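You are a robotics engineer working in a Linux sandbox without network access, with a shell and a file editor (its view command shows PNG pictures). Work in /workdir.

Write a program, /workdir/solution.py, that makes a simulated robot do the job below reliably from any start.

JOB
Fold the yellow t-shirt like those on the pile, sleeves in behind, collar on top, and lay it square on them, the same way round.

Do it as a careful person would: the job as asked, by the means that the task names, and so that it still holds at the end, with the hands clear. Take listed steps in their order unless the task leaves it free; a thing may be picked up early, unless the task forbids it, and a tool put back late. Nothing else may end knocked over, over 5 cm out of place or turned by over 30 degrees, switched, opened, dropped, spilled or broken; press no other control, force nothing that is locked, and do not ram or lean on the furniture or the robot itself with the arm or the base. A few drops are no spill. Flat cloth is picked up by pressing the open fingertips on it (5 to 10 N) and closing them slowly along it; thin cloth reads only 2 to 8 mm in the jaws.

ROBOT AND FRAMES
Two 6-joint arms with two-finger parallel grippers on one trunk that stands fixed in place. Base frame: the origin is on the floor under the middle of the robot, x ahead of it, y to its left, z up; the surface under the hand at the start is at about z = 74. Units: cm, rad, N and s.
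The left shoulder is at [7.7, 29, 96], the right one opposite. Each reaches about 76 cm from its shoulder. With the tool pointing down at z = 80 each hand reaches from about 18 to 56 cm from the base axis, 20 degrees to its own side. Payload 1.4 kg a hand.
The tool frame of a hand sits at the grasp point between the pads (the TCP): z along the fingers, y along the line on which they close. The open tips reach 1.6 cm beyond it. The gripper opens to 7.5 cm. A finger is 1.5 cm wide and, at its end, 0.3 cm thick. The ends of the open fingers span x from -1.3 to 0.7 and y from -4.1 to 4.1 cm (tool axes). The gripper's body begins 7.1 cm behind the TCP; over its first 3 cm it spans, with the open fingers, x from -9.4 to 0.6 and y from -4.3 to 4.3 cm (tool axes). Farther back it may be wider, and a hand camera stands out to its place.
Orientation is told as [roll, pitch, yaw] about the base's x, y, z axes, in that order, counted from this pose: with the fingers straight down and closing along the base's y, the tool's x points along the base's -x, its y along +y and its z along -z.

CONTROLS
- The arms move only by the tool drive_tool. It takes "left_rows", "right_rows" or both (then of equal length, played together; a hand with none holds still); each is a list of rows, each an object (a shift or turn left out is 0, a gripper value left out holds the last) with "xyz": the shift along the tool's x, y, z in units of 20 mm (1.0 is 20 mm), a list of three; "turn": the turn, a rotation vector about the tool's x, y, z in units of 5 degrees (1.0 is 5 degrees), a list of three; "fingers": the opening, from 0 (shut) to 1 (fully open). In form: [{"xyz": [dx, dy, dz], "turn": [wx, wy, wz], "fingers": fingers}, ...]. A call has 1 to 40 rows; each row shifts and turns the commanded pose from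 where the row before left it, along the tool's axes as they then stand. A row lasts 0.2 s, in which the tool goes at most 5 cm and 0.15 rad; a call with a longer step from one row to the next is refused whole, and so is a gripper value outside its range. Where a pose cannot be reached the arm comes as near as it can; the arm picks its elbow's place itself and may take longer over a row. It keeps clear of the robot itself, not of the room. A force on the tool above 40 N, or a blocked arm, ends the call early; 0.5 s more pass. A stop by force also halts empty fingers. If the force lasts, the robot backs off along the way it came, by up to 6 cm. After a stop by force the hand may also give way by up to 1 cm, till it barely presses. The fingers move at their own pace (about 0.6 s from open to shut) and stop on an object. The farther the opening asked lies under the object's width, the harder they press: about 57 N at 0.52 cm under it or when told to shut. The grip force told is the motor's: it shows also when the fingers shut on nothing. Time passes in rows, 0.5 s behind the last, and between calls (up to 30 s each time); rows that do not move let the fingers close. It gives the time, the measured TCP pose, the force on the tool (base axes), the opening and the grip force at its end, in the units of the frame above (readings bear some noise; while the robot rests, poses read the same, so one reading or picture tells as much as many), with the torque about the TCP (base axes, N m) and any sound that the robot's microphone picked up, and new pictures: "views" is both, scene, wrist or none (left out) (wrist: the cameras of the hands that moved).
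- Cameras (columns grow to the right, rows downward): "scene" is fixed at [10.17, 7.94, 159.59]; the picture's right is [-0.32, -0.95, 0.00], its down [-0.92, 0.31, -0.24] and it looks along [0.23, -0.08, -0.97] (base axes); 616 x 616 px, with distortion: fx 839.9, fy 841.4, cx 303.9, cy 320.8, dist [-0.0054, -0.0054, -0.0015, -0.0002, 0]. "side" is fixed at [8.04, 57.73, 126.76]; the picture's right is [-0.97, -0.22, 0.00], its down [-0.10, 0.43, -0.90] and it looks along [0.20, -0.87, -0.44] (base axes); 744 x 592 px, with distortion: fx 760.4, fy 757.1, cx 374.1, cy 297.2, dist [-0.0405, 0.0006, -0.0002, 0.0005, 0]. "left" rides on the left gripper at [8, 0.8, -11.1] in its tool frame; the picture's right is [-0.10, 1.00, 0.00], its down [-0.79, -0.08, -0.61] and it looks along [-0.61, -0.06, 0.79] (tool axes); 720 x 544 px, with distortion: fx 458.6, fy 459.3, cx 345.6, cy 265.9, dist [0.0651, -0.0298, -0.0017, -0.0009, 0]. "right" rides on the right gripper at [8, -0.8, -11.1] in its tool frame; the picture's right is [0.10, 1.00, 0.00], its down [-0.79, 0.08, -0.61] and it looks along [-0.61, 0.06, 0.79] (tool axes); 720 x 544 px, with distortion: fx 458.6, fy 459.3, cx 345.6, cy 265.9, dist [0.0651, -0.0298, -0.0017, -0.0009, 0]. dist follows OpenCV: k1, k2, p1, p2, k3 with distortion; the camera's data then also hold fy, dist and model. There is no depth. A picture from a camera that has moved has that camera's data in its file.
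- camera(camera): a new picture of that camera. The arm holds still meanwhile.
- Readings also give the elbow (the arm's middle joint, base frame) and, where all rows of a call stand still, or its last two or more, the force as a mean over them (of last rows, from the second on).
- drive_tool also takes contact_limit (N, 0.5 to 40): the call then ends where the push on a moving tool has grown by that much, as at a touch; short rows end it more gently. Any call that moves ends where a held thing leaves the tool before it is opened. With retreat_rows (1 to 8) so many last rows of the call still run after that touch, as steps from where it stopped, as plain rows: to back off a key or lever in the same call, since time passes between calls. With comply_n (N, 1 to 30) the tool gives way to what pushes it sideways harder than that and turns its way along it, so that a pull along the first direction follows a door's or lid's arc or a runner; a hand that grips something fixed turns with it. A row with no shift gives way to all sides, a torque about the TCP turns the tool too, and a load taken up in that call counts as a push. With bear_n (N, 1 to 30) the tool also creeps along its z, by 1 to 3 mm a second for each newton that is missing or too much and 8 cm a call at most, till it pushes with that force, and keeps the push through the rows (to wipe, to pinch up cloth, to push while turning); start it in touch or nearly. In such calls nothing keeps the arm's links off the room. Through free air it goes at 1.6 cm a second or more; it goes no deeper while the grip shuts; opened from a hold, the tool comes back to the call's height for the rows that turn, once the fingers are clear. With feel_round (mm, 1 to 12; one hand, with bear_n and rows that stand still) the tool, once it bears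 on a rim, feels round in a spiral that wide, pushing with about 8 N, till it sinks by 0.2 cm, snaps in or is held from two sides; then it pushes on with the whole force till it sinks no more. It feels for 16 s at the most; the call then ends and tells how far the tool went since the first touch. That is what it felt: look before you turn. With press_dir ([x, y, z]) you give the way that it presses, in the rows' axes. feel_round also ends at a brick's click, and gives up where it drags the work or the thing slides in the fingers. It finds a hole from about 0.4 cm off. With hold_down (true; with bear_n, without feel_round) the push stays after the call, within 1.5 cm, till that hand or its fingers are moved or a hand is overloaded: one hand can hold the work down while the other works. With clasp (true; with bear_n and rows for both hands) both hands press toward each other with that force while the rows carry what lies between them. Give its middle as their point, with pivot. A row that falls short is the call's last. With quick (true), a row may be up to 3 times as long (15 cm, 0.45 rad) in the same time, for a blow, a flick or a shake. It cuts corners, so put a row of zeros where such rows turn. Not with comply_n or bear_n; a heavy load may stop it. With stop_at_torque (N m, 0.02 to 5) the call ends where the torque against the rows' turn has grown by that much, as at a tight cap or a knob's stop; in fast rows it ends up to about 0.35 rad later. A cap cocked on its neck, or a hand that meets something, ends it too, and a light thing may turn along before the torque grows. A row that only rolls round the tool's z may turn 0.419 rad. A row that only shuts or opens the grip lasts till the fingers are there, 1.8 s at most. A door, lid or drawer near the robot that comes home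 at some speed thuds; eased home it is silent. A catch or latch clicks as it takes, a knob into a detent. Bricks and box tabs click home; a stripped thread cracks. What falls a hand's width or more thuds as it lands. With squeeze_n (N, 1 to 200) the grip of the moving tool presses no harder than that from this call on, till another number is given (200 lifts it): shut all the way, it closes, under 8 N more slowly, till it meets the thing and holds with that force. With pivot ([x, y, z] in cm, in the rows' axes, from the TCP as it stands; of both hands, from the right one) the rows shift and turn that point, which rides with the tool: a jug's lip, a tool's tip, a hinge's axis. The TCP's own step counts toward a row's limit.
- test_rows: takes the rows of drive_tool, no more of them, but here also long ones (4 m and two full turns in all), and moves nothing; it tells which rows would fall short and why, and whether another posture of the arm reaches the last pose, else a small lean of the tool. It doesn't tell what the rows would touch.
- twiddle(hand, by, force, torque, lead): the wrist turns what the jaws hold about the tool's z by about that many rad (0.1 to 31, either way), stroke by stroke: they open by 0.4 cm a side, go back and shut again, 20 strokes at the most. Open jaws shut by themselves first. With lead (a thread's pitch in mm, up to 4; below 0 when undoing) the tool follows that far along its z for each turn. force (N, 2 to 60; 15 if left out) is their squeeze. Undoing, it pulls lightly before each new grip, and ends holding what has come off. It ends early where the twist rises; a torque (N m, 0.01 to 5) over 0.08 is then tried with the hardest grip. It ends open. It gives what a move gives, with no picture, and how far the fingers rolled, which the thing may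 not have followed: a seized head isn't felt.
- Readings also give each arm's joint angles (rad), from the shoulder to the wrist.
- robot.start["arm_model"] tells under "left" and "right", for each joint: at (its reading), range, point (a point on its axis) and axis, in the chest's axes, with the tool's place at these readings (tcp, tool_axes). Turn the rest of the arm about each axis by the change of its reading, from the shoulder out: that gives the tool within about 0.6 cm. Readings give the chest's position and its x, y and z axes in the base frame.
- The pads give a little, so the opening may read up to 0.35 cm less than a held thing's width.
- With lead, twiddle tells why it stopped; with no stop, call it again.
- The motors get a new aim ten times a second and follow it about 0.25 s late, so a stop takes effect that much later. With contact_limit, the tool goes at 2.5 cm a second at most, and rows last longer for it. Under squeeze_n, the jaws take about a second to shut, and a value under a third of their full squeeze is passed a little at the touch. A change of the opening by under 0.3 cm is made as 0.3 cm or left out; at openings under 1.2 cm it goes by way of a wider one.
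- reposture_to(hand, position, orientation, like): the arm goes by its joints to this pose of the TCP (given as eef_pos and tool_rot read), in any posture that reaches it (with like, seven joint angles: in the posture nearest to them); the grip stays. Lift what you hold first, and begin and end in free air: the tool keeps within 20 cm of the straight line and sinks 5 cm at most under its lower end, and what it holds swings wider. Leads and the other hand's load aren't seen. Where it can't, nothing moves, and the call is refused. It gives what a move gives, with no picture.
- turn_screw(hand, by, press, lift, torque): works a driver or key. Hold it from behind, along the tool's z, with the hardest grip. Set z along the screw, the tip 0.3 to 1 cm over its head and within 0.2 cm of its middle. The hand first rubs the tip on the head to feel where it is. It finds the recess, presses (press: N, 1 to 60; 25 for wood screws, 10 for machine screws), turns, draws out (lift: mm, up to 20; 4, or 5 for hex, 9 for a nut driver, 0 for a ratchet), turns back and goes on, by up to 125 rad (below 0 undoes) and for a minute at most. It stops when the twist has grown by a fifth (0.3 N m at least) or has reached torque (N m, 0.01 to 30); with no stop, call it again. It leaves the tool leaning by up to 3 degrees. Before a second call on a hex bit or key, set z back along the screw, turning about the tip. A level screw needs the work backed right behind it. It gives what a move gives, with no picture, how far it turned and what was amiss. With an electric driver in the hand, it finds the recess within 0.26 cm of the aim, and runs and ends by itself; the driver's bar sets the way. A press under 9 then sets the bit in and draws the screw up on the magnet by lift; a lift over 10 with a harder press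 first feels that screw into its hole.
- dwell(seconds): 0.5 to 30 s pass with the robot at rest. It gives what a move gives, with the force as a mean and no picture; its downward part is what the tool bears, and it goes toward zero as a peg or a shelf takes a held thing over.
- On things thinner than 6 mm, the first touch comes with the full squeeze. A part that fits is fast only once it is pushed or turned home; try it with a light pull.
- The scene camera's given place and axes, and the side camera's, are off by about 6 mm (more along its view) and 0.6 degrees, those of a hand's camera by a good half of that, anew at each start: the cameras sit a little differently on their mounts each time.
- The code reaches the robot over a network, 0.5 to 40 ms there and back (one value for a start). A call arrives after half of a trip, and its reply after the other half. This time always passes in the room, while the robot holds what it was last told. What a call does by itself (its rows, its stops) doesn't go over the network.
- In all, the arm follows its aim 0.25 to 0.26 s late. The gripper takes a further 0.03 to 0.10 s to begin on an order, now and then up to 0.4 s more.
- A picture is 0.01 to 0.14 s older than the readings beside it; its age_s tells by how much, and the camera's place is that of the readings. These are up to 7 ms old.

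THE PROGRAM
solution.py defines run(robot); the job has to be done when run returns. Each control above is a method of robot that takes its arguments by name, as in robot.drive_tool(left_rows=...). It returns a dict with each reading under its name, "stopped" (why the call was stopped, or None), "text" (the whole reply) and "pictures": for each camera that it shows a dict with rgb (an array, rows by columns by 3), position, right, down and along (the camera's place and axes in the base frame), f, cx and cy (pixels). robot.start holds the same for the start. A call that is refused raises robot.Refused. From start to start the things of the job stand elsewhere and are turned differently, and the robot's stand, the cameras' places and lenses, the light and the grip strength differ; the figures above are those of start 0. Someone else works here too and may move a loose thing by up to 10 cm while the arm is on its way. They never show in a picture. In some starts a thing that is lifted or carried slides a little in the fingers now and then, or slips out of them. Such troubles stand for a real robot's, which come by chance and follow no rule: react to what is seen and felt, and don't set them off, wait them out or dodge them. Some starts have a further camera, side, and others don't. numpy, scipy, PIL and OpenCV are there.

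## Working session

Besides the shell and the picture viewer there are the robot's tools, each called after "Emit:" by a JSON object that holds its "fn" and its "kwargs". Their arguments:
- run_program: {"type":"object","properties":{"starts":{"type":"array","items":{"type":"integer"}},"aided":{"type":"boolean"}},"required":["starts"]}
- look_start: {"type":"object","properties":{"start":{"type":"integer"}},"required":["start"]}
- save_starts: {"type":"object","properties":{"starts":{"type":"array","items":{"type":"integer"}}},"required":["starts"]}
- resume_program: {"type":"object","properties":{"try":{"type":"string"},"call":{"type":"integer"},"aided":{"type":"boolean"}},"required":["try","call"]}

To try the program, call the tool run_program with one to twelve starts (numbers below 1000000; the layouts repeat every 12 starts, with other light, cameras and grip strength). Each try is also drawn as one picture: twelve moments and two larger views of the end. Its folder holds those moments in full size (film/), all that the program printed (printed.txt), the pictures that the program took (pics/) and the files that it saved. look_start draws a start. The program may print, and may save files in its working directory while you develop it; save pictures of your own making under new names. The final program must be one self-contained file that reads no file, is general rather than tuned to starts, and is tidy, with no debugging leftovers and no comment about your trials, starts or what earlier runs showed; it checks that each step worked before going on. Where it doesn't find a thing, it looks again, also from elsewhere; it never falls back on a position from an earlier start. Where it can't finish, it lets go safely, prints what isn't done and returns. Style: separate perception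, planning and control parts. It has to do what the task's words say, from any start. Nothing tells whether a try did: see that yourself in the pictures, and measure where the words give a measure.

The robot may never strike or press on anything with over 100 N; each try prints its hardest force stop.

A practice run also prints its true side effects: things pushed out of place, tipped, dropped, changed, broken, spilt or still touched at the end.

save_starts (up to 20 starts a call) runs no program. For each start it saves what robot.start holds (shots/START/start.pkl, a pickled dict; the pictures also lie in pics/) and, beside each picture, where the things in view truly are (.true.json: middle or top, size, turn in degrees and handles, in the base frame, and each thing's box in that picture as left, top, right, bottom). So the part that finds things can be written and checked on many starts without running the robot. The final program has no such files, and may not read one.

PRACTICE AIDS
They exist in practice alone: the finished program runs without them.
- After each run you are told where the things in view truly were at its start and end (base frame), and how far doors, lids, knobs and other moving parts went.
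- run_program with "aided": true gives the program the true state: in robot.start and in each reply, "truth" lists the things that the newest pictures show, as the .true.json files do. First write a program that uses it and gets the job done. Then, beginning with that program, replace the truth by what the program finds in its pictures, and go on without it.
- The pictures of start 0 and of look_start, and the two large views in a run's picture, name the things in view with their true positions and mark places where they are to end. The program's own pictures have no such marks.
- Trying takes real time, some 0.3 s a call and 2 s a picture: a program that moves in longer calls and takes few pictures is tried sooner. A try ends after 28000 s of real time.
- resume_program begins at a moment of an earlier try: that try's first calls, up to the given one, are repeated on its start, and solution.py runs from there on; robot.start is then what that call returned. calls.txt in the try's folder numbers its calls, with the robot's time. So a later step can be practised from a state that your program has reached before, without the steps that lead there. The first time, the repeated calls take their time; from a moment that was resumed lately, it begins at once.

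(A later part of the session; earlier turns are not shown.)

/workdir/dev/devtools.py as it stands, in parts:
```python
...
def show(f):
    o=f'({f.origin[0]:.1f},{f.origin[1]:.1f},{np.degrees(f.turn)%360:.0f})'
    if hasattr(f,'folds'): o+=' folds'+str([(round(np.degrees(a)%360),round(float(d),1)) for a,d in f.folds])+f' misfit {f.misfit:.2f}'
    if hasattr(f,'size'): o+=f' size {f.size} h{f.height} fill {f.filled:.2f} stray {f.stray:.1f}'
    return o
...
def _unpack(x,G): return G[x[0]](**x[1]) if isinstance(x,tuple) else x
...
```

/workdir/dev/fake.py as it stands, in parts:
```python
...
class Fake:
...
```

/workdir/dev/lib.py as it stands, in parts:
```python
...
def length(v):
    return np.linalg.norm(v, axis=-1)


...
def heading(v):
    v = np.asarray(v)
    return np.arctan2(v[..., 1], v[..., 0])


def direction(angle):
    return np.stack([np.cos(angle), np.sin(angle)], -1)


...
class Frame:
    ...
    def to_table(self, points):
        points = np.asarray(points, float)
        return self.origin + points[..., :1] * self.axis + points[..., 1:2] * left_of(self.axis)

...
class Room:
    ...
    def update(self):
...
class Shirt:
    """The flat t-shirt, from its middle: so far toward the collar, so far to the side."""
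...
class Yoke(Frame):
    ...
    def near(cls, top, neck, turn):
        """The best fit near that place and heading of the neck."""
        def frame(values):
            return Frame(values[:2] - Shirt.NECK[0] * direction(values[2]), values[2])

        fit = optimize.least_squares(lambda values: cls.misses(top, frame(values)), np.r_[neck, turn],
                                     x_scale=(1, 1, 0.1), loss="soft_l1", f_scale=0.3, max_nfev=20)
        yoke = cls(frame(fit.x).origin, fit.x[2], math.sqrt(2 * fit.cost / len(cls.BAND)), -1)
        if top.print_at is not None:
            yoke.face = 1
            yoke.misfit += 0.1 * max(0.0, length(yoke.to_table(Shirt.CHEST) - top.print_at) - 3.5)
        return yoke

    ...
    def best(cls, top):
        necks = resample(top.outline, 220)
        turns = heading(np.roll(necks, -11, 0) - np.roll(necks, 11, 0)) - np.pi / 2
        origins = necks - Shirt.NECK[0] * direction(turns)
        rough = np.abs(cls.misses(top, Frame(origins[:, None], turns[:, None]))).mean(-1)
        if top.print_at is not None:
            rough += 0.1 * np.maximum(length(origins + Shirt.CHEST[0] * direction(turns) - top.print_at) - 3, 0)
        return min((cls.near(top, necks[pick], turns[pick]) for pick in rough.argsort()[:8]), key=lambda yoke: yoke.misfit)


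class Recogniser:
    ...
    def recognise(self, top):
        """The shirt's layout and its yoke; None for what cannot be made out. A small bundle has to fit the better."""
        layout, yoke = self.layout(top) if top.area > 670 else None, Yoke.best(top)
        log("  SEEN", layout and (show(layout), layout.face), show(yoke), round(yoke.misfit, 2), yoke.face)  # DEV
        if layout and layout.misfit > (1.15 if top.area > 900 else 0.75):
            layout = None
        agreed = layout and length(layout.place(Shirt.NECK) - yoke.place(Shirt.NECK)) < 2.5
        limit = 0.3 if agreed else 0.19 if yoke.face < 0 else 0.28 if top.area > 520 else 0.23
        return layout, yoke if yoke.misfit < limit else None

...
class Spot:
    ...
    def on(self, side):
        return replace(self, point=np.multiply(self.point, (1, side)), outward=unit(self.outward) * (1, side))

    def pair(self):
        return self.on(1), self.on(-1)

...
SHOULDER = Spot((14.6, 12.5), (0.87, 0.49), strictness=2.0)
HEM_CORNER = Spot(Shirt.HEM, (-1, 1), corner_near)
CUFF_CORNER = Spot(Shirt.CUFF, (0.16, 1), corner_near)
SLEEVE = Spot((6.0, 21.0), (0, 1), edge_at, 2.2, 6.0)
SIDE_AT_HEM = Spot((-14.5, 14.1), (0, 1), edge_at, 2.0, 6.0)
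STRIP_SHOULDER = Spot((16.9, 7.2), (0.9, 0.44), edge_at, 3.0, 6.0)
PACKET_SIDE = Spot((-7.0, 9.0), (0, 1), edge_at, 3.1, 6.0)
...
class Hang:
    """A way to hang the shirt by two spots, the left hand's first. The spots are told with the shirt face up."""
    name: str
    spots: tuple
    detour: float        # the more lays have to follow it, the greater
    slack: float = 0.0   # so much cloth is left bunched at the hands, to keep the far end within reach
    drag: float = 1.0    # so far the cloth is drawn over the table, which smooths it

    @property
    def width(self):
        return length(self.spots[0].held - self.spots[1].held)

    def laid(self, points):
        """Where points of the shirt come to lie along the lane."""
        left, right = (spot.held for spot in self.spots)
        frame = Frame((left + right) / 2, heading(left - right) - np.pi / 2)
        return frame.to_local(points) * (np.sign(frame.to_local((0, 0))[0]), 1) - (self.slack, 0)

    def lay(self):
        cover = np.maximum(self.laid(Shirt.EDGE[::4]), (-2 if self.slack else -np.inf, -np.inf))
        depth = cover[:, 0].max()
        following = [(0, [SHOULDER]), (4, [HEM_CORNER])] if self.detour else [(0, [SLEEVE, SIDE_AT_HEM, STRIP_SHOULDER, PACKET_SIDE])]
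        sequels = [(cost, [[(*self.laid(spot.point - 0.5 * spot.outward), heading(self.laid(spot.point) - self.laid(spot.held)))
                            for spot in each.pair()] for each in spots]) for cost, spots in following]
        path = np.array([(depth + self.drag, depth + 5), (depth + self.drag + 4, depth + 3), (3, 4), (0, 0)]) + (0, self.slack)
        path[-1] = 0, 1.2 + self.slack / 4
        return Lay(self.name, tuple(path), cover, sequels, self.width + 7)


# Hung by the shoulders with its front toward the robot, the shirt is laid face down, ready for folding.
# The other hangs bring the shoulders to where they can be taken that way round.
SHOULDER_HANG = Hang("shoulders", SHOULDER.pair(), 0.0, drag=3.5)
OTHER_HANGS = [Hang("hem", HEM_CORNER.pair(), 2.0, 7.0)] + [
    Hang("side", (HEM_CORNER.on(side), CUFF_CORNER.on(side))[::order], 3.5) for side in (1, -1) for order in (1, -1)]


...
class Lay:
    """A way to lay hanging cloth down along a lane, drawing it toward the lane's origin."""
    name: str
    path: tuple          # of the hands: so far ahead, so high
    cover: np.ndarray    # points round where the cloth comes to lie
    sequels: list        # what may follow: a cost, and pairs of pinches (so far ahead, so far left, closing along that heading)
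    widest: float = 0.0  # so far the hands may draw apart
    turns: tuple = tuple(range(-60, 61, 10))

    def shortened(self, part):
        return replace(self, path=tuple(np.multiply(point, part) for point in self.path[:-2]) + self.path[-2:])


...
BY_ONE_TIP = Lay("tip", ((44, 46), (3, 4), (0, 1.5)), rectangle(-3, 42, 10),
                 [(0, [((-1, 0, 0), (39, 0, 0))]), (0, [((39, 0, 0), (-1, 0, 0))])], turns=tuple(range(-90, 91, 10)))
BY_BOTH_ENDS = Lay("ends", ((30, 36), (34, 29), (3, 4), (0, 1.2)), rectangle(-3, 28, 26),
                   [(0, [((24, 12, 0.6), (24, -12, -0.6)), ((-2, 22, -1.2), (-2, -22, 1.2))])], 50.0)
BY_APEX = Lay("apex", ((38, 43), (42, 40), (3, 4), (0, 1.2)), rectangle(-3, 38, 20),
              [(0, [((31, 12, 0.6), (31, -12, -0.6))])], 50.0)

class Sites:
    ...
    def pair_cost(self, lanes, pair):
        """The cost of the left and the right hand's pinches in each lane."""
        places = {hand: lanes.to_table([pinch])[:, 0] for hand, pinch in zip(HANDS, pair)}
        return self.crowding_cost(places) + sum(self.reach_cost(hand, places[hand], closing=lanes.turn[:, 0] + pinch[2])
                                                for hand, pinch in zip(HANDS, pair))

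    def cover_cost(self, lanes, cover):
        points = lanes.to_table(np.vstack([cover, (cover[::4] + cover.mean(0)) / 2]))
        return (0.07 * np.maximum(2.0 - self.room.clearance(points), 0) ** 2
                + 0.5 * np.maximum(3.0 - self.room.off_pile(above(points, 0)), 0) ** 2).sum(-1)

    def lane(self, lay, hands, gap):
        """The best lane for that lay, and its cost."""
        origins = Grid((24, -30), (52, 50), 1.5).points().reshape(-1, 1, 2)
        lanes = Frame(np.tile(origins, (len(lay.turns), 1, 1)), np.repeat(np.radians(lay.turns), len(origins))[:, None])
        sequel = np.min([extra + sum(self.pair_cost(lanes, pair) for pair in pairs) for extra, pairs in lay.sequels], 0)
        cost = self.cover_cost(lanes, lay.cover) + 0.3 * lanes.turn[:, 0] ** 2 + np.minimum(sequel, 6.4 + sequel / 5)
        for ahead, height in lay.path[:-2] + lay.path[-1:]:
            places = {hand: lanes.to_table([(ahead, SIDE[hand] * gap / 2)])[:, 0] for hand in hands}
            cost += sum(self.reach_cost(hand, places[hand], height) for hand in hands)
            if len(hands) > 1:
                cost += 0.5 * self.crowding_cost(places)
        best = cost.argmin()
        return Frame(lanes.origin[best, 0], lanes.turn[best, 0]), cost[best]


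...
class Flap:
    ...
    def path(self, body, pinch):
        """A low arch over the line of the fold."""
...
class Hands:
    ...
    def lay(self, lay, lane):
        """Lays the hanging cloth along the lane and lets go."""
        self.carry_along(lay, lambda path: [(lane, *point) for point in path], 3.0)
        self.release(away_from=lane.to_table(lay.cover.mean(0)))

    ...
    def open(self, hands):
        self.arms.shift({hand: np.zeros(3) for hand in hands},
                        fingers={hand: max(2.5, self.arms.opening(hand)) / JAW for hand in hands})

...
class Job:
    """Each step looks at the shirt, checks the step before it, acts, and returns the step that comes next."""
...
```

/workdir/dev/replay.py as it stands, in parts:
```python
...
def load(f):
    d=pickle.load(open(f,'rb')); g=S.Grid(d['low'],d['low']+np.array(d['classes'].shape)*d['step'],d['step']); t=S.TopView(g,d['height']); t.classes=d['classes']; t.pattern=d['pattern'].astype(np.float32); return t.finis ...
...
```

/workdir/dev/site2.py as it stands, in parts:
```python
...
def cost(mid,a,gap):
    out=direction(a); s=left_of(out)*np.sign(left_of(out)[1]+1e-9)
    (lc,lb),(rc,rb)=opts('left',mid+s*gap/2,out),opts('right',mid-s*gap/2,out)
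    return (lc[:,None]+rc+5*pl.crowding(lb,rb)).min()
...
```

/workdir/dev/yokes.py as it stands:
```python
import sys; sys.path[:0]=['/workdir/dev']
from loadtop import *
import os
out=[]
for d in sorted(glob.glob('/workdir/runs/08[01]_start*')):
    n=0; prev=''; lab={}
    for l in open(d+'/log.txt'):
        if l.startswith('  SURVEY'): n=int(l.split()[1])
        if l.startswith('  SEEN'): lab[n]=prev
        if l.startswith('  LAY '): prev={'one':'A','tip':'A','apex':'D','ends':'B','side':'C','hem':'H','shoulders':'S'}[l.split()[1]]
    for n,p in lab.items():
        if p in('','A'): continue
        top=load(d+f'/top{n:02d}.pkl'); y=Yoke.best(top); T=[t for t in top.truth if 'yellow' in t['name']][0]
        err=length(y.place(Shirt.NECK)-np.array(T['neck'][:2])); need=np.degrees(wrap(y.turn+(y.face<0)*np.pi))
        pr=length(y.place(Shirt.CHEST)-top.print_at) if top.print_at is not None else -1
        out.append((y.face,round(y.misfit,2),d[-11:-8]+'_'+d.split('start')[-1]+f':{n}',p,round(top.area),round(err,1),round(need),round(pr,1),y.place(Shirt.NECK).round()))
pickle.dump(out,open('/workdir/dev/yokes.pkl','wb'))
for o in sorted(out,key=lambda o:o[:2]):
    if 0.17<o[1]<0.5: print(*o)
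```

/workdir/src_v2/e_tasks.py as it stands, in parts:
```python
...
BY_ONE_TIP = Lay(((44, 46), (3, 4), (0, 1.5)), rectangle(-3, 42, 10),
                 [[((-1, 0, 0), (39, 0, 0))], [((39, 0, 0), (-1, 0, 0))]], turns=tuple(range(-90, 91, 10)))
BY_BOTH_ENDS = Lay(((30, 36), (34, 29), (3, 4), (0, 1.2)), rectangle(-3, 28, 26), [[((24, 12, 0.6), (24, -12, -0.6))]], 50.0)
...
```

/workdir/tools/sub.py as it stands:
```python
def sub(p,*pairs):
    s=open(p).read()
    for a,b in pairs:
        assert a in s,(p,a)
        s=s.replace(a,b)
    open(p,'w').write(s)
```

View /workdir/v/a.jpg

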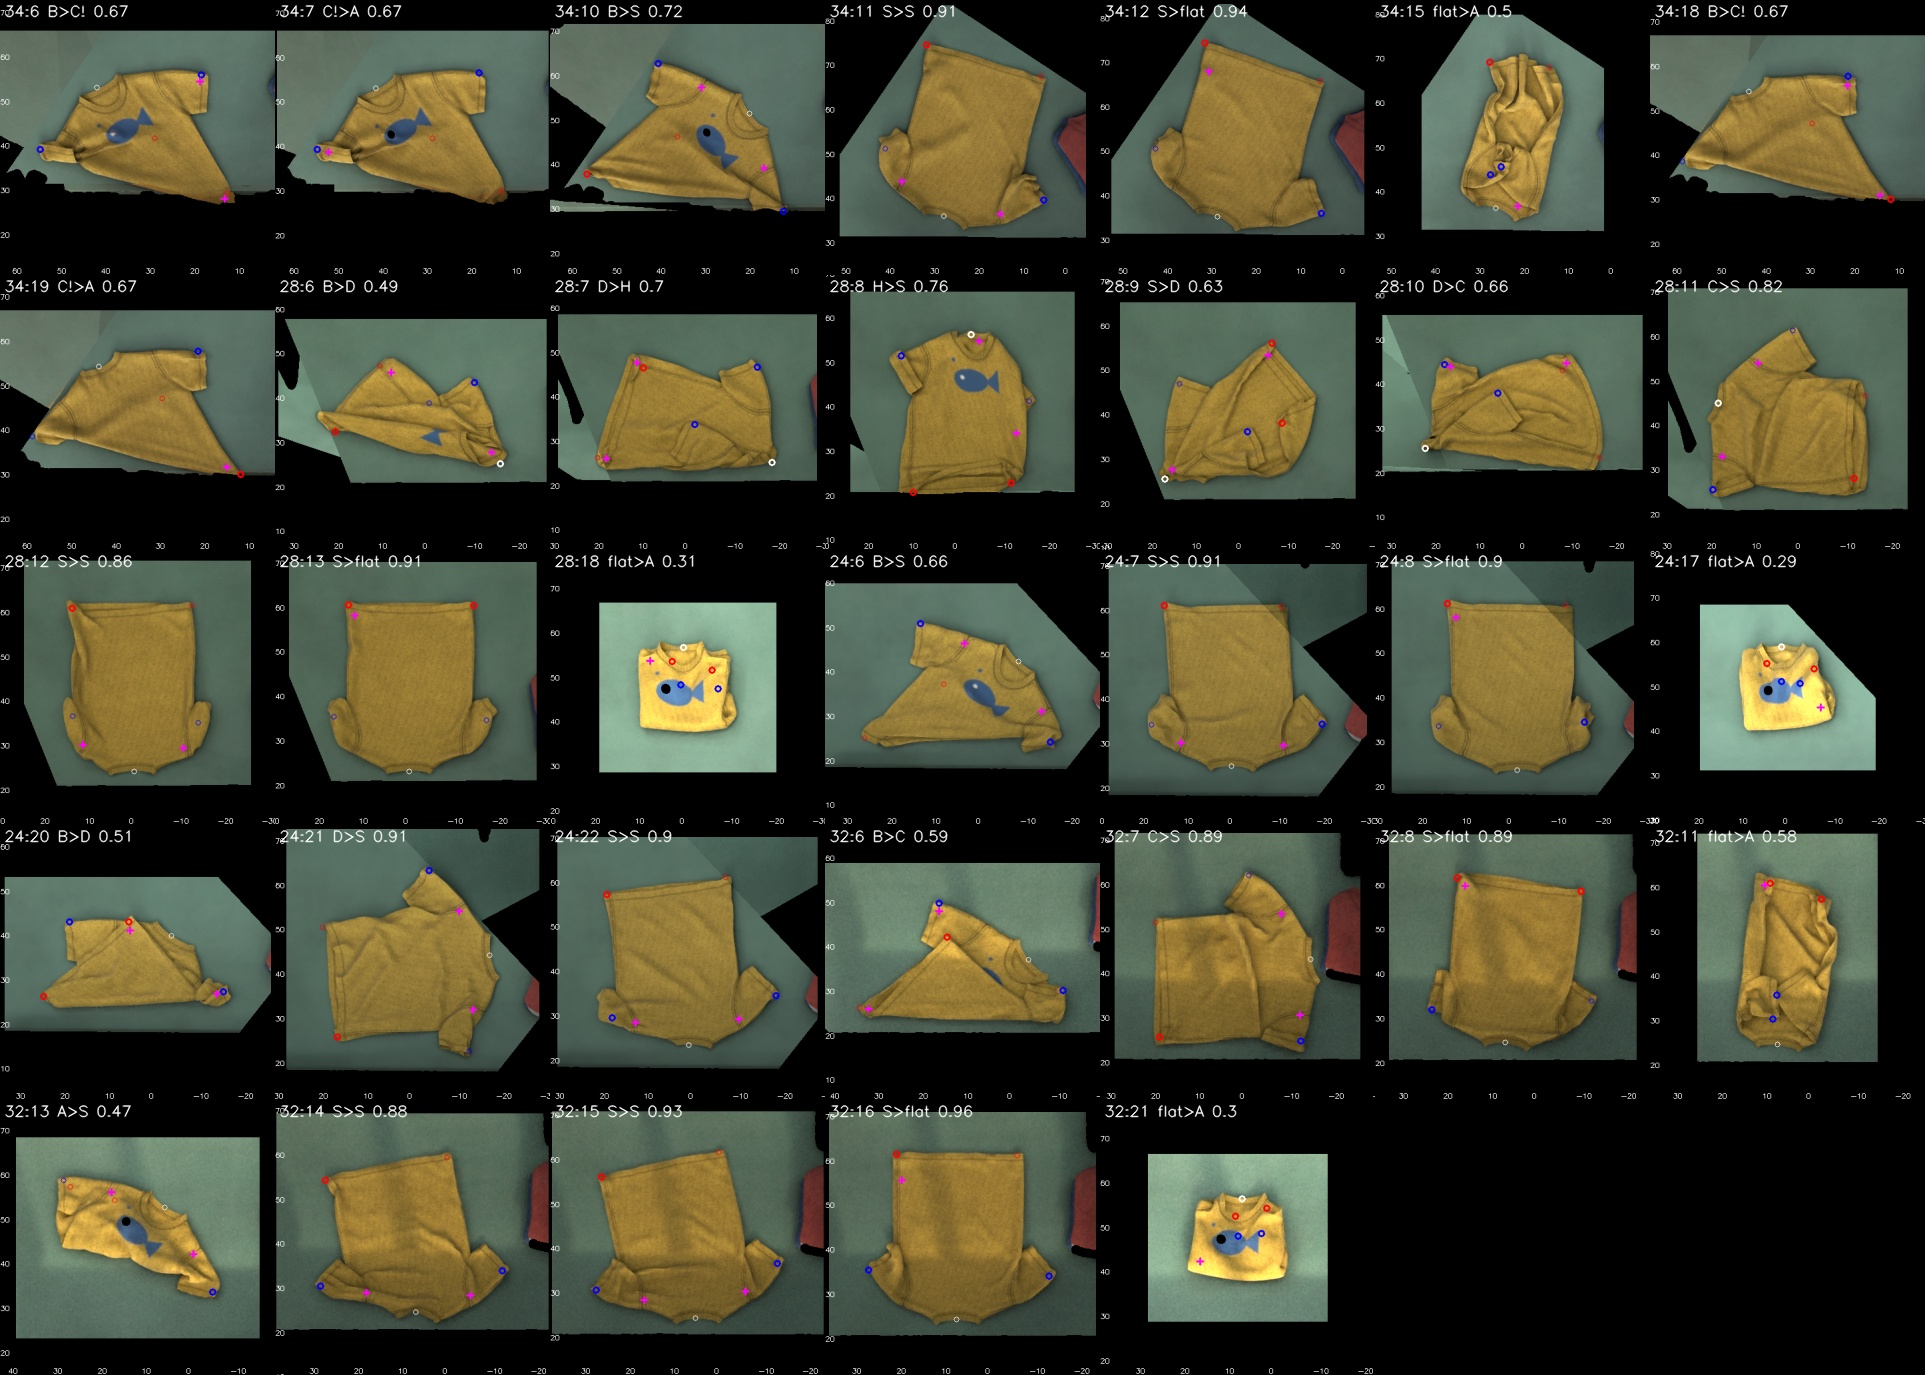

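```bash
cd /workdir && sed -n 1,135p runs/081_start29/log.txt | cut -c1-100 | awk '{ if ($1 ~ /^t=/) {t=substr($1,3); printf "%s d=%.1f %s %s %s %s\n",$1,t-p,$2,$3,$4,$5; p=t} else print substr($0,1,70)}'
```

```text
STEP get_bearings t 0.0 call 0
t=4.3 d=4.3 (5s) l:[ 28. 44.1
  T [[31.6, -14.7, 75.7], [32.6, -11.6, 74.1], [37.8, -14.3, 74.1], [3
  SURVEY 1 area 271 t 4.3 cpu 2 real 7
t=9.2 d=4.9 (5s) l:[ 31.3 -1.3
t=9.9 d=0.7 (0s) l:[ 31.6 -1.4
t=12.3 d=2.4 (3s) l:[38. -2.8 87.2]
t=13.1 d=0.8 (1s) l:[38. -3. 87.2]
t=15.4 d=2.3 (4s) l:[ 30.5 -1.
t=16.2 d=0.8 (1s) l:[ 30.2 -0.9
t=18.7 d=2.5 (3s) l:[30.3 -8.6 87.3]
t=19.4 d=0.7 (0s) l:[30.4 -9. 87.3]
t=21.8 d=2.4 (3s) l:[ 31.3 -2.7
t=22.5 d=0.7 (1s) l:[ 30.8 -2.6
t=26.7 d=4.2 (4s) l:[ 27.6 43.5
t=30.2 d=3.5 (4s) r:[ 31.1 -14.5
t=30.9 d=0.7 (1s) r:[ 31.1 -14.3
t=33.3 d=2.4 (3s) r:[ 29.5 -10.3
t=34.0 d=0.7 (1s) r:[30.3 -9.8 87.2]
t=36.7 d=2.7 (3s) r:[ 36.2 -12.1
t=37.4 d=0.7 (0s) r:[ 35.6 -12.5
t=40.0 d=2.6 (3s) r:[ 34.5 -18.4
t=40.7 d=0.7 (1s) r:[ 35. -18.2
t=43.1 d=2.4 (3s) r:[ 32. -14.7
t=43.9 d=0.8 (0s) r:[ 31.7 -15.3
  used slllllrrrrr {'left': array([-0.3,  0.3,  0.1,  2.8,  0.3,  2.2,
t=52.3 d=8.4 (19s) r:[ 29.5 -32.1
t=53.0 d=0.7 (0s) r:[ 29.5 -32.
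t=55.7 d=2.7 (4s) r:[ 38.3 -18.8
t=56.4 d=0.7 (0s) r:[ 38.5 -18.7
t=59.2 d=2.8 (4s) r:[ 27.9 -43.9
t=62.0 d=2.8 (2s) l:[33. 34.3 97.3]
t=62.7 d=0.7 (1s) l:[33. 34.1 97.4]
t=65.5 d=2.8 (3s) l:[ 41.5 25.9
t=66.2 d=0.7 (1s) l:[ 41.7 25.9
t=68.8 d=2.6 (4s) l:[ 27.7 43.7
t=71.8 d=3.0 (2s) r:[ 21.7 -30.4
t=72.5 d=0.7 (1s) r:[ 21.7 -30.4
  violation 4.75
  violation 6.0
  violation 9.79
  skipped a view
t=74.7 d=2.2 (3s) r:[ 24.5 -29.6
t=75.4 d=0.7 (0s) r:[ 24.6 -29.7
  violation 3.25
  violation 5.05
  violation 9.2
  skipped a view
t=77.6 d=2.2 (4s) r:[ 22. -30.2
t=78.3 d=0.7 (1s) r:[ 21.8 -30.4
  T [[31.6, -14.7, 75.7], [32.6, -11.6, 74.1], [37.8, -14.3, 74.1], [3
  SURVEY 2 area 316 t 78.3 cpu 12 real 103
  PILE (29.9,-40.1,2) size [19.  17.7] h4.5 fill 0.94 stray 0.3
STEP spread t 78.3 call 78
t=81.8 d=3.5 (5s) r:[ 27.6 -43.9
  T [[31.6, -14.7, 75.7], [32.6, -11.6, 74.1], [37.8, -14.3, 74.1], [3
  SURVEY 3 area 268 t 81.8 cpu 12 real 107
  SEEN None (48.5,-8.4,183) 0.37 -1
  pinch {'left': (array([32.2, -4.3]), 0.0, array([0., 0.]))} 0.03
t=87.4 d=5.6 (6s) l:[29.9 -4.2 79.8]
t=88.1 d=0.7 (1s) l:[30. -4.3 79.9]
  close left [-0.3 -0.3] 0.5
t=89.5 d=1.4 (2s) l:[30.4 -4. 77.3]
t=93.8 d=4.3 (23s) l:[32.1 -4.1 74.3]
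  HELD [0.36] 0.0
  LAY tip (28.5,-13.5,60)
t=98.8 d=5.0 (44s) l:[ 50.7 24.3
t=104.3 d=5.5 (42s) l:[ 28.5 -13.2
t=109.8 d=5.5 (28s) l:[ 28.5 -13.4
t=112.1 d=2.3 (11s) l:[ 26.6 -16.4
STEP spread t 112.1 call 94
t=116.8 d=4.7 (4s) l:[28.3 43.8 99.6]
  T [[50.5, -5.8, 74.2], [44.1, 14.6, 74.2], [46.1, 13.1, 74.1], [25.1
  SURVEY 4 area 453 t 116.8 cpu 15 real 268
  SEEN None (36.6,8.0,284) 0.44 -1
  pinch {'left': (array([48.6, 10.8]), 0.0, array([0., 0.]))} 0.06
t=121.1 d=4.3 (6s) l:[50.1 11.4 79.3]
t=121.9 d=0.8 (0s) l:[50.2 11.4 79.3]
  close left [0.4 1.2] 0.27
t=123.1 d=1.2 (4s) l:[50.6 11.3 77.2]
t=127.8 d=4.7 (36s) l:[49.5 10.8 74.4]
  HELD [0.27] 0.0
  LAY tip (28.5,-13.5,60)
t=132.0 d=4.2 (32s) l:[ 51. 24.3
t=137.4 d=5.4 (32s) l:[ 28.6 -13.3
t=138.3 d=0.9 (5s) l:[ 28.6 -13.5
t=140.6 d=2.3 (11s) l:[ 26.8 -16.6
STEP spread t 140.6 call 110
t=145.2 d=4.6 (4s) l:[28.5 43.7 99.4]
  T [[51.4, 18.6, 74.2], [36.0, 7.6, 74.2], [26.6, -8.8, 75.7], [45.1,
  SURVEY 5 area 523 t 145.2 cpu 17 real 400
  SEEN None (28.8,2.1,311) 0.3 -1
  ENDS 36.4 0.1
  LAY ends (27.0,3.0,0) 0.6
  pinch {'left': (array([50.5, 16.1]), 0.0, array([0., 0.])), 'right':
t=150.5 d=5.3 (7s) l:[51.9 17.5 79.2]
t=151.2 d=0.7 (1s) l:[52. 17.6 79.2]
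  close left [-0.1  0. ] 0.51
  close right [-0.3  0.3] 0.43
t=152.5 d=1.3 (3s) l:[52. 17.5 77.4]
t=157.3 d=4.8 (20s) l:[51.1 16.5 74.2]
t=158.6 d=1.3 (10s) r:[ 29.6 -16.5
t=165.0 d=6.4 (68s) r:[ 30. -15.3
  HELD [0.21, 0.25] 36.4
t=169.7 d=4.7 (35s) l:[ 56.6 20.6
t=170.4 d=0.7 (5s) l:[ 56.6 21.5
t=171.2 d=0.8 (4s) l:[ 56.6 22.1
t=171.9 d=0.7 (4s) l:[ 56.7 22.6
t=172.7 d=0.8 (4s) l:[ 56.7 23.3
t=173.4 d=0.7 (4s) l:[ 56.7 23.8
t=174.1 d=0.7 (4s) l:[ 56.7 24.3
t=175.1 d=1.0 (6s) l:[ 56.7 24.7
t=175.8 d=0.7 (4s) l:[ 56.7 25.2
t=176.5 d=0.7 (5s) l:[ 56.7 25.6
  GAP 36.4 46.9
t=181.8 d=5.3 (32s) l:[26.7 25.3 75.4]
t=183.2 d=1.4 (9s) l:[26.9 25.5 75.3]
t=185.4 d=2.2 (9s) l:[25.6 28.9 81.5]
STEP spread t 185.4 call 138
t=188.0 d=2.6 (3s) l:[28.2 44. 99.9]
  T [[26.6, 26.2, 74.7], [42.6, 8.6, 74.1], [28.5, -17.8, 74.2], [48.5
  SURVEY 6 area 670 t 188.0 cpu 20 real 638
  SEEN None (25.9,0.8,310) 0.2 1
  option shoulders 1.0 -49 1.01
  LAY shoulders (28.5,0.0,0) 2.4
  pinch {'left': (array([42.9, -1.7]), -10.0, array([-12., -21.])), 'r
t=193.9 d=5.9 (9s) l:[44.5 -1.6 78.9]
t=194.6 d=0.7 (1s) l:[44.6 -2. 79.
  close left [ 0.  -0.1] 0.69
  close right [0.  0.3] 0.59
t=196.2 d=1.6 (5s) l:[44.5 -2.4 76.7]
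t=200.1 d=3.9 (19s) l:[43.3 -2.8 74.
t=201.4 d=1.3 (10s) r:[ 25.2 -18.8
t=206.6 d=5.2 (49s) r:[ 24.5 -17.5
  HELD [0.19, 0.21] 23.1
```

```bash
cd /workdir && python3 - <<'E'
import sys; sys.path.insert(0,'tools')
from sub import sub
sub('src/c2_shirt.py',
('yoke.misfit += 0.1 * max(0.0, length(yoke.to_table(Shirt.CHEST) - top.print_at) - 3.5)','yoke.misfit += 0.12 * max(0.0, length(yoke.to_table(Shirt.CHEST) - top.print_at) - 2.0)'),
('rough += 0.1 * np.maximum(length(origins + Shirt.CHEST[0] * direction(turns) - top.print_at) - 3, 0)','rough += 0.15 * np.maximum(length(origins + Shirt.CHEST[0] * direction(turns) - top.print_at) - 2, 0)'),
('''        limit = 0.3 if agreed else 0.19 if yoke.face < 0 else 0.28 if top.area > 520 else 0.23
''','''        limit = (0.4 if top.area > 520 else 0.23) if yoke.face > 0 else 0.33 if agreed else 0.2
'''))
sub('src/e_tasks.py',
('''    detour: float        # the more lays have to follow it, the greater
''','''    then: list           # the pairs of spots that are taken next
    detour: float        # the more lays have to follow it, the greater
'''),
('''        following = [(0, [SHOULDER]), (4, [HEM_CORNER])] if self.detour else [(0, [SLEEVE, SIDE_AT_HEM, STRIP_SHOULDER, PACKET_SIDE])]
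        sequels = [(cost, [[(*self.laid(spot.point - 0.5 * spot.outward), heading(self.laid(spot.point) - self.laid(spot.held)))
                            for spot in each.pair()] for each in spots]) for cost, spots in following]
''','''        sequel = [[(*self.laid(spot.point - 0.5 * spot.outward), heading(self.laid(spot.point) - self.laid(spot.held)))
                   for spot in pair] for pair in self.then]
'''),
("return Lay(self.name, tuple(path), cover, sequels, self.width + 7)","return Lay(self.name, tuple(path), cover, [sequel], self.width + 7)"),
('''# The other hangs bring the shoulders to where they can be taken that way round.
SHOULDER_HANG = Hang("shoulders", SHOULDER.pair(), 0.0, drag=3.5)
OTHER_HANGS = [Hang("hem", HEM_CORNER.pair(), 2.0, 7.0)] + [
    Hang("side", (HEM_CORNER.on(side), CUFF_CORNER.on(side))[::order], 3.5) for side in (1, -1) for order in (1, -1)]
''','''# The other hangs bring the shoulders to where they can be taken that way round. The last one leaves them
# beyond the right arm's reach, so a hang by the other side follows it.
SHOULDER_HANG = Hang("shoulders", SHOULDER.pair(),
                     [spot.pair() for spot in (SLEEVE, SIDE_AT_HEM, STRIP_SHOULDER, PACKET_SIDE)], 0.0, drag=3.5)
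SIDES = {side: (CUFF_CORNER.on(side), HEM_CORNER.on(side)) for side in (1, -1)}
OTHER_HANGS = [Hang("hem", HEM_CORNER.pair(), [SHOULDER.pair()], 3.5, slack=7.0),
               *(Hang("side", spots, [SHOULDER.pair()], 2.0) for spots in (SIDES[1][::-1], SIDES[-1][::-1], SIDES[-1])),
               Hang("side", SIDES[1], [SIDES[-1]], 6.0)]
'''),
('''    sequels: list        # what may follow: a cost, and pairs of pinches (so far ahead, so far left, closing along that heading)''',
 '''    sequels: list        # what may follow, each as pairs of pinches (so far ahead, so far left, closing along that heading)'''),
("turns: tuple = tuple(range(-60, 61, 10))","turns: tuple = tuple(range(-30, 31, 5))"),
("[(0, [((-1, 0, 0), (39, 0, 0))]), (0, [((39, 0, 0), (-1, 0, 0))])]","[[((-1, 0, 0), (39, 0, 0))], [((39, 0, 0), (-1, 0, 0))]]"),
("[(0, [((24, 12, 0.6), (24, -12, -0.6)), ((-2, 22, -1.2), (-2, -22, 1.2))])]","[[((24, 12, 0.6), (24, -12, -0.6)), ((-2, 22, -1.2), (-2, -22, 1.2))]]"),
("[(0, [((31, 12, 0.6), (31, -12, -0.6))])]","[[((31, 12, 0.6), (31, -12, -0.6))]]"),
("sequel = np.min([extra + sum(self.pair_cost(lanes, pair) for pair in pairs) for extra, pairs in lay.sequels], 0)","sequel = np.min([sum(self.pair_cost(lanes, pair) for pair in pairs) for pairs in lay.sequels], 0)"),
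("        best = cost.argmin()\n","        best = cost.argmin()\n        self.parts = self.cover_cost(lanes, lay.cover)[best], sequel[best]  # DEV\n"))
E
cat > dev/lanes.py <<'E'
import sys,glob,pickle; sys.path[:0]=['/workdir','/workdir/dev']
import lib as S, fake, devtools, numpy as np, os
os.makedirs('/tmp/fake_start0',exist_ok=True); os.chdir('/tmp/fake_start0')
for n in range(24,36):
    job=S.Job(fake.Fake(n)); s=pickle.load(open(sorted(glob.glob(f'/workdir/runs/081_start{n}/state0*.pkl'))[1],'rb'))
    job.room.seen=s['seen']; job.room.pile=devtools._unpack(s['pile'],vars(S)); job.room.update(); o=f'{n}:'
    for h in [S.SHOULDER_HANG]+S.OTHER_HANGS:
        l,c=job.sites.lane(h.lay(),S.HANDS,h.width+4*(h.name=='side')); o+=f' |{devtools.show(l)} {c:.0f} c{job.sites.parts[0]:.0f} s{job.sites.parts[1]:.0f}'
    print(o)
E
python3 tools/build.py lib; python3 dev/lanes.py; python3 dev/yokes.py | grep "^1 0.[2-4]" | awk '$5>520'
```

```text
24: |(28.5,0.0,0) 3 c0 s2 |(25.5,-1.5,0) 1 c0 s0 |(25.5,1.5,0) 12 c0 s21 |(25.5,3.0,0) 7 c0 s6 |(27.0,-6.0,10) 11 c0 s18 |(25.5,9.0,355) 6 c0 s4
25: |(28.5,12.0,0) 3 c0 s2 |(25.5,12.0,0) 1 c0 s0 |(25.5,12.0,355) 12 c0 s18 |(25.5,6.0,5) 8 c0 s5 |(25.5,9.0,0) 12 c0 s21 |(25.5,9.0,355) 7 c1 s4
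26: |(28.5,9.0,0) 3 c0 s2 |(25.5,7.5,0) 1 c0 s0 |(25.5,12.0,355) 12 c0 s18 |(25.5,6.0,5) 8 c0 s5 |(25.5,7.5,0) 12 c0 s21 |(25.5,9.0,355) 6 c0 s4
27: |(28.5,6.0,0) 3 c0 s2 |(25.5,3.0,0) 1 c0 s0 |(25.5,3.0,0) 12 c0 s21 |(25.5,3.0,0) 7 c0 s6 |(27.0,0.0,5) 12 c0 s20 |(25.5,9.0,355) 6 c0 s4
28: |(28.5,0.0,0) 3 c0 s2 |(25.5,1.5,0) 1 c0 s0 |(25.5,1.5,0) 12 c0 s21 |(25.5,3.0,0) 7 c0 s6 |(27.0,-7.5,10) 11 c0 s18 |(25.5,9.0,355) 6 c0 s4
29: |(28.5,0.0,0) 3 c0 s2 |(25.5,1.5,0) 1 c0 s0 |(25.5,1.5,0) 12 c0 s21 |(25.5,3.0,0) 7 c0 s6 |(27.0,-12.0,10) 11 c0 s17 |(25.5,9.0,355) 6 c0 s4
30: |(31.5,7.5,0) 4 c0 s2 |(30.0,16.5,355) 1 c0 s0 |(25.5,12.0,355) 14 c2 s18 |(28.5,18.0,350) 10 c0 s12 |(28.5,12.0,355) 13 c0 s25 |(25.5,19.5,350) 11 c1 s5
31: |(28.5,9.0,0) 3 c0 s2 |(25.5,9.0,0) 1 c0 s0 |(25.5,12.0,355) 12 c0 s18 |(25.5,6.0,5) 8 c0 s5 |(25.5,6.0,0) 12 c0 s21 |(25.5,9.0,355) 6 c0 s4
32: |(28.5,6.0,0) 3 c0 s2 |(25.5,9.0,0) 1 c0 s0 |(25.5,12.0,355) 12 c0 s18 |(25.5,6.0,5) 8 c0 s5 |(25.5,7.5,0) 12 c0 s21 |(25.5,9.0,355) 6 c0 s4
33: |(33.0,7.5,5) 4 c0 s2 |(30.0,7.5,0) 1 c0 s0 |(25.5,4.5,0) 15 c3 s20 |(27.0,4.5,0) 9 c1 s7 |(28.5,9.0,355) 13 c0 s22 |(25.5,6.0,0) 10 c3 s4
34: |(37.5,24.0,345) 9 c1 s6 |(34.5,28.5,350) 5 c1 s2 |(28.5,27.0,345) 39 c12 s12 |(30.0,27.0,345) 24 c8 s15 |(28.5,28.5,345) 41 c15 s85 |(28.5,30.0,340) 41 c20 s5
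35: |(28.5,19.5,0) 5 c0 s4 |(25.5,13.5,0) 1 c0 s0 |(25.5,21.0,350) 16 c1 s16 |(27.0,22.5,350) 11 c0 s13 |(25.5,18.0,355) 16 c0 s35 |(25.5,19.5,350) 10 c0 s5
1 0.2 080_14:10 C 960 0.4 46 0.8 [54. 22.]
1 0.2 080_16:11 H 1033 0.1 0 0.7 [58.  1.]
1 0.2 080_18:27 H 899 1.5 -4 1.8 [58. 13.]
1 0.2 080_22:13 D 1079 0.2 -87 0.6 [47. 12.]
1 0.2 080_23:18 B 817 0.3 40 0.3 [46. 43.]
1 0.2 081_30:9 C 967 0.1 68 2.1 [49. 32.]
1 0.21 080_12:13 H 983 0.0 1 1.0 [56. -0.]
1 0.21 080_14:11 C 863 0.5 39 0.6 [53. 20.]
1 0.21 080_18:7 H 915 0.4 5 0.9 [61. 14.]
1 0.22 080_18:13 H 927 0.2 -3 1.8 [61. 11.]
1 0.22 080_21:11 H 912 0.8 -11 1.0 [61.  5.]
1 0.22 080_23:12 C 1059 0.7 -73 0.6 [44.  0.]
1 0.23 080_12:10 H 981 0.3 -1 0.9 [57.  0.]
1 0.23 081_29:6 B 670 0.2 -50 2.2 [ 37. -13.]
1 0.24 080_13:7 C 1064 0.6 54 0.8 [51. 29.]
1 0.24 080_15:21 H 874 1.3 10 0.7 [55.  4.]
1 0.24 080_19:7 D 867 0.2 -179 1.4 [23.  7.]
1 0.24 081_27:13 C 1073 0.5 76 1.1 [44. 18.]
1 0.24 081_27:14 H 1073 0.5 76 1.1 [44. 18.]
1 0.24 081_35:13 D 766 0.5 -34 0.7 [43. 15.]
1 0.25 080_14:18 C 982 0.2 52 0.2 [53. 24.]
1 0.25 080_15:11 H 896 0.1 -6 0.8 [57.  0.]
1 0.25 081_27:18 C 1037 0.5 80 0.7 [42. 19.]
1 0.26 080_14:19 C 983 0.1 51 0.3 [54. 25.]
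1 0.26 080_20:21 H 920 0.1 -2 0.3 [57.  7.]
1 0.27 080_18:10 H 867 0.5 -1 1.4 [58. 10.]
1 0.28 080_15:24 H 984 0.4 -3 1.1 [58.  1.]
1 0.29 080_17:9 C 933 1.5 79 2.1 [46.  8.]
1 0.31 081_27:7 H 982 0.3 9 0.7 [57.  6.]
1 0.32 080_21:7 H 947 4.5 16 2.1 [61. 14.]
1 0.32 080_21:19 B 970 1.0 -100 0.6 [36. -8.]
1 0.33 081_33:7 D 778 1.4 36 1.3 [50. 15.]
1 0.34 080_22:6 B 623 1.0 31 2.0 [49. 47.]
1 0.35 080_14:17 C 1081 0.6 51 0.4 [55. 25.]
1 0.35 080_23:15 D 994 0.5 -75 0.9 [45. 11.]
1 0.35 081_27:10 D 775 1.2 40 1.9 [45. 13.]
1 0.36 081_28:8 H 936 1.4 0 2.3 [56. -2.]
1 0.38 080_20:15 H 898 2.8 26 2.2 [54. 11.]
1 0.39 081_27:19 H 808 0.6 11 2.4 [57.  4.]
1 0.39 081_30:7 H 908 1.6 2 1.6 [58. 14.]
1 0.41 080_17:12 H 846 1.5 15 1.5 [57.  1.]
1 0.44 080_15:14 D 626 15.8 170 1.7 [24. -2.]
1 0.45 080_14:16 C 978 1.3 43 1.9 [52. 26.]
1 0.45 080_16:14 H 831 1.0 -1 3.4 [57.  1.]
1 0.45 081_27:8 H 795 2.5 15 3.0 [56.  9.]
```

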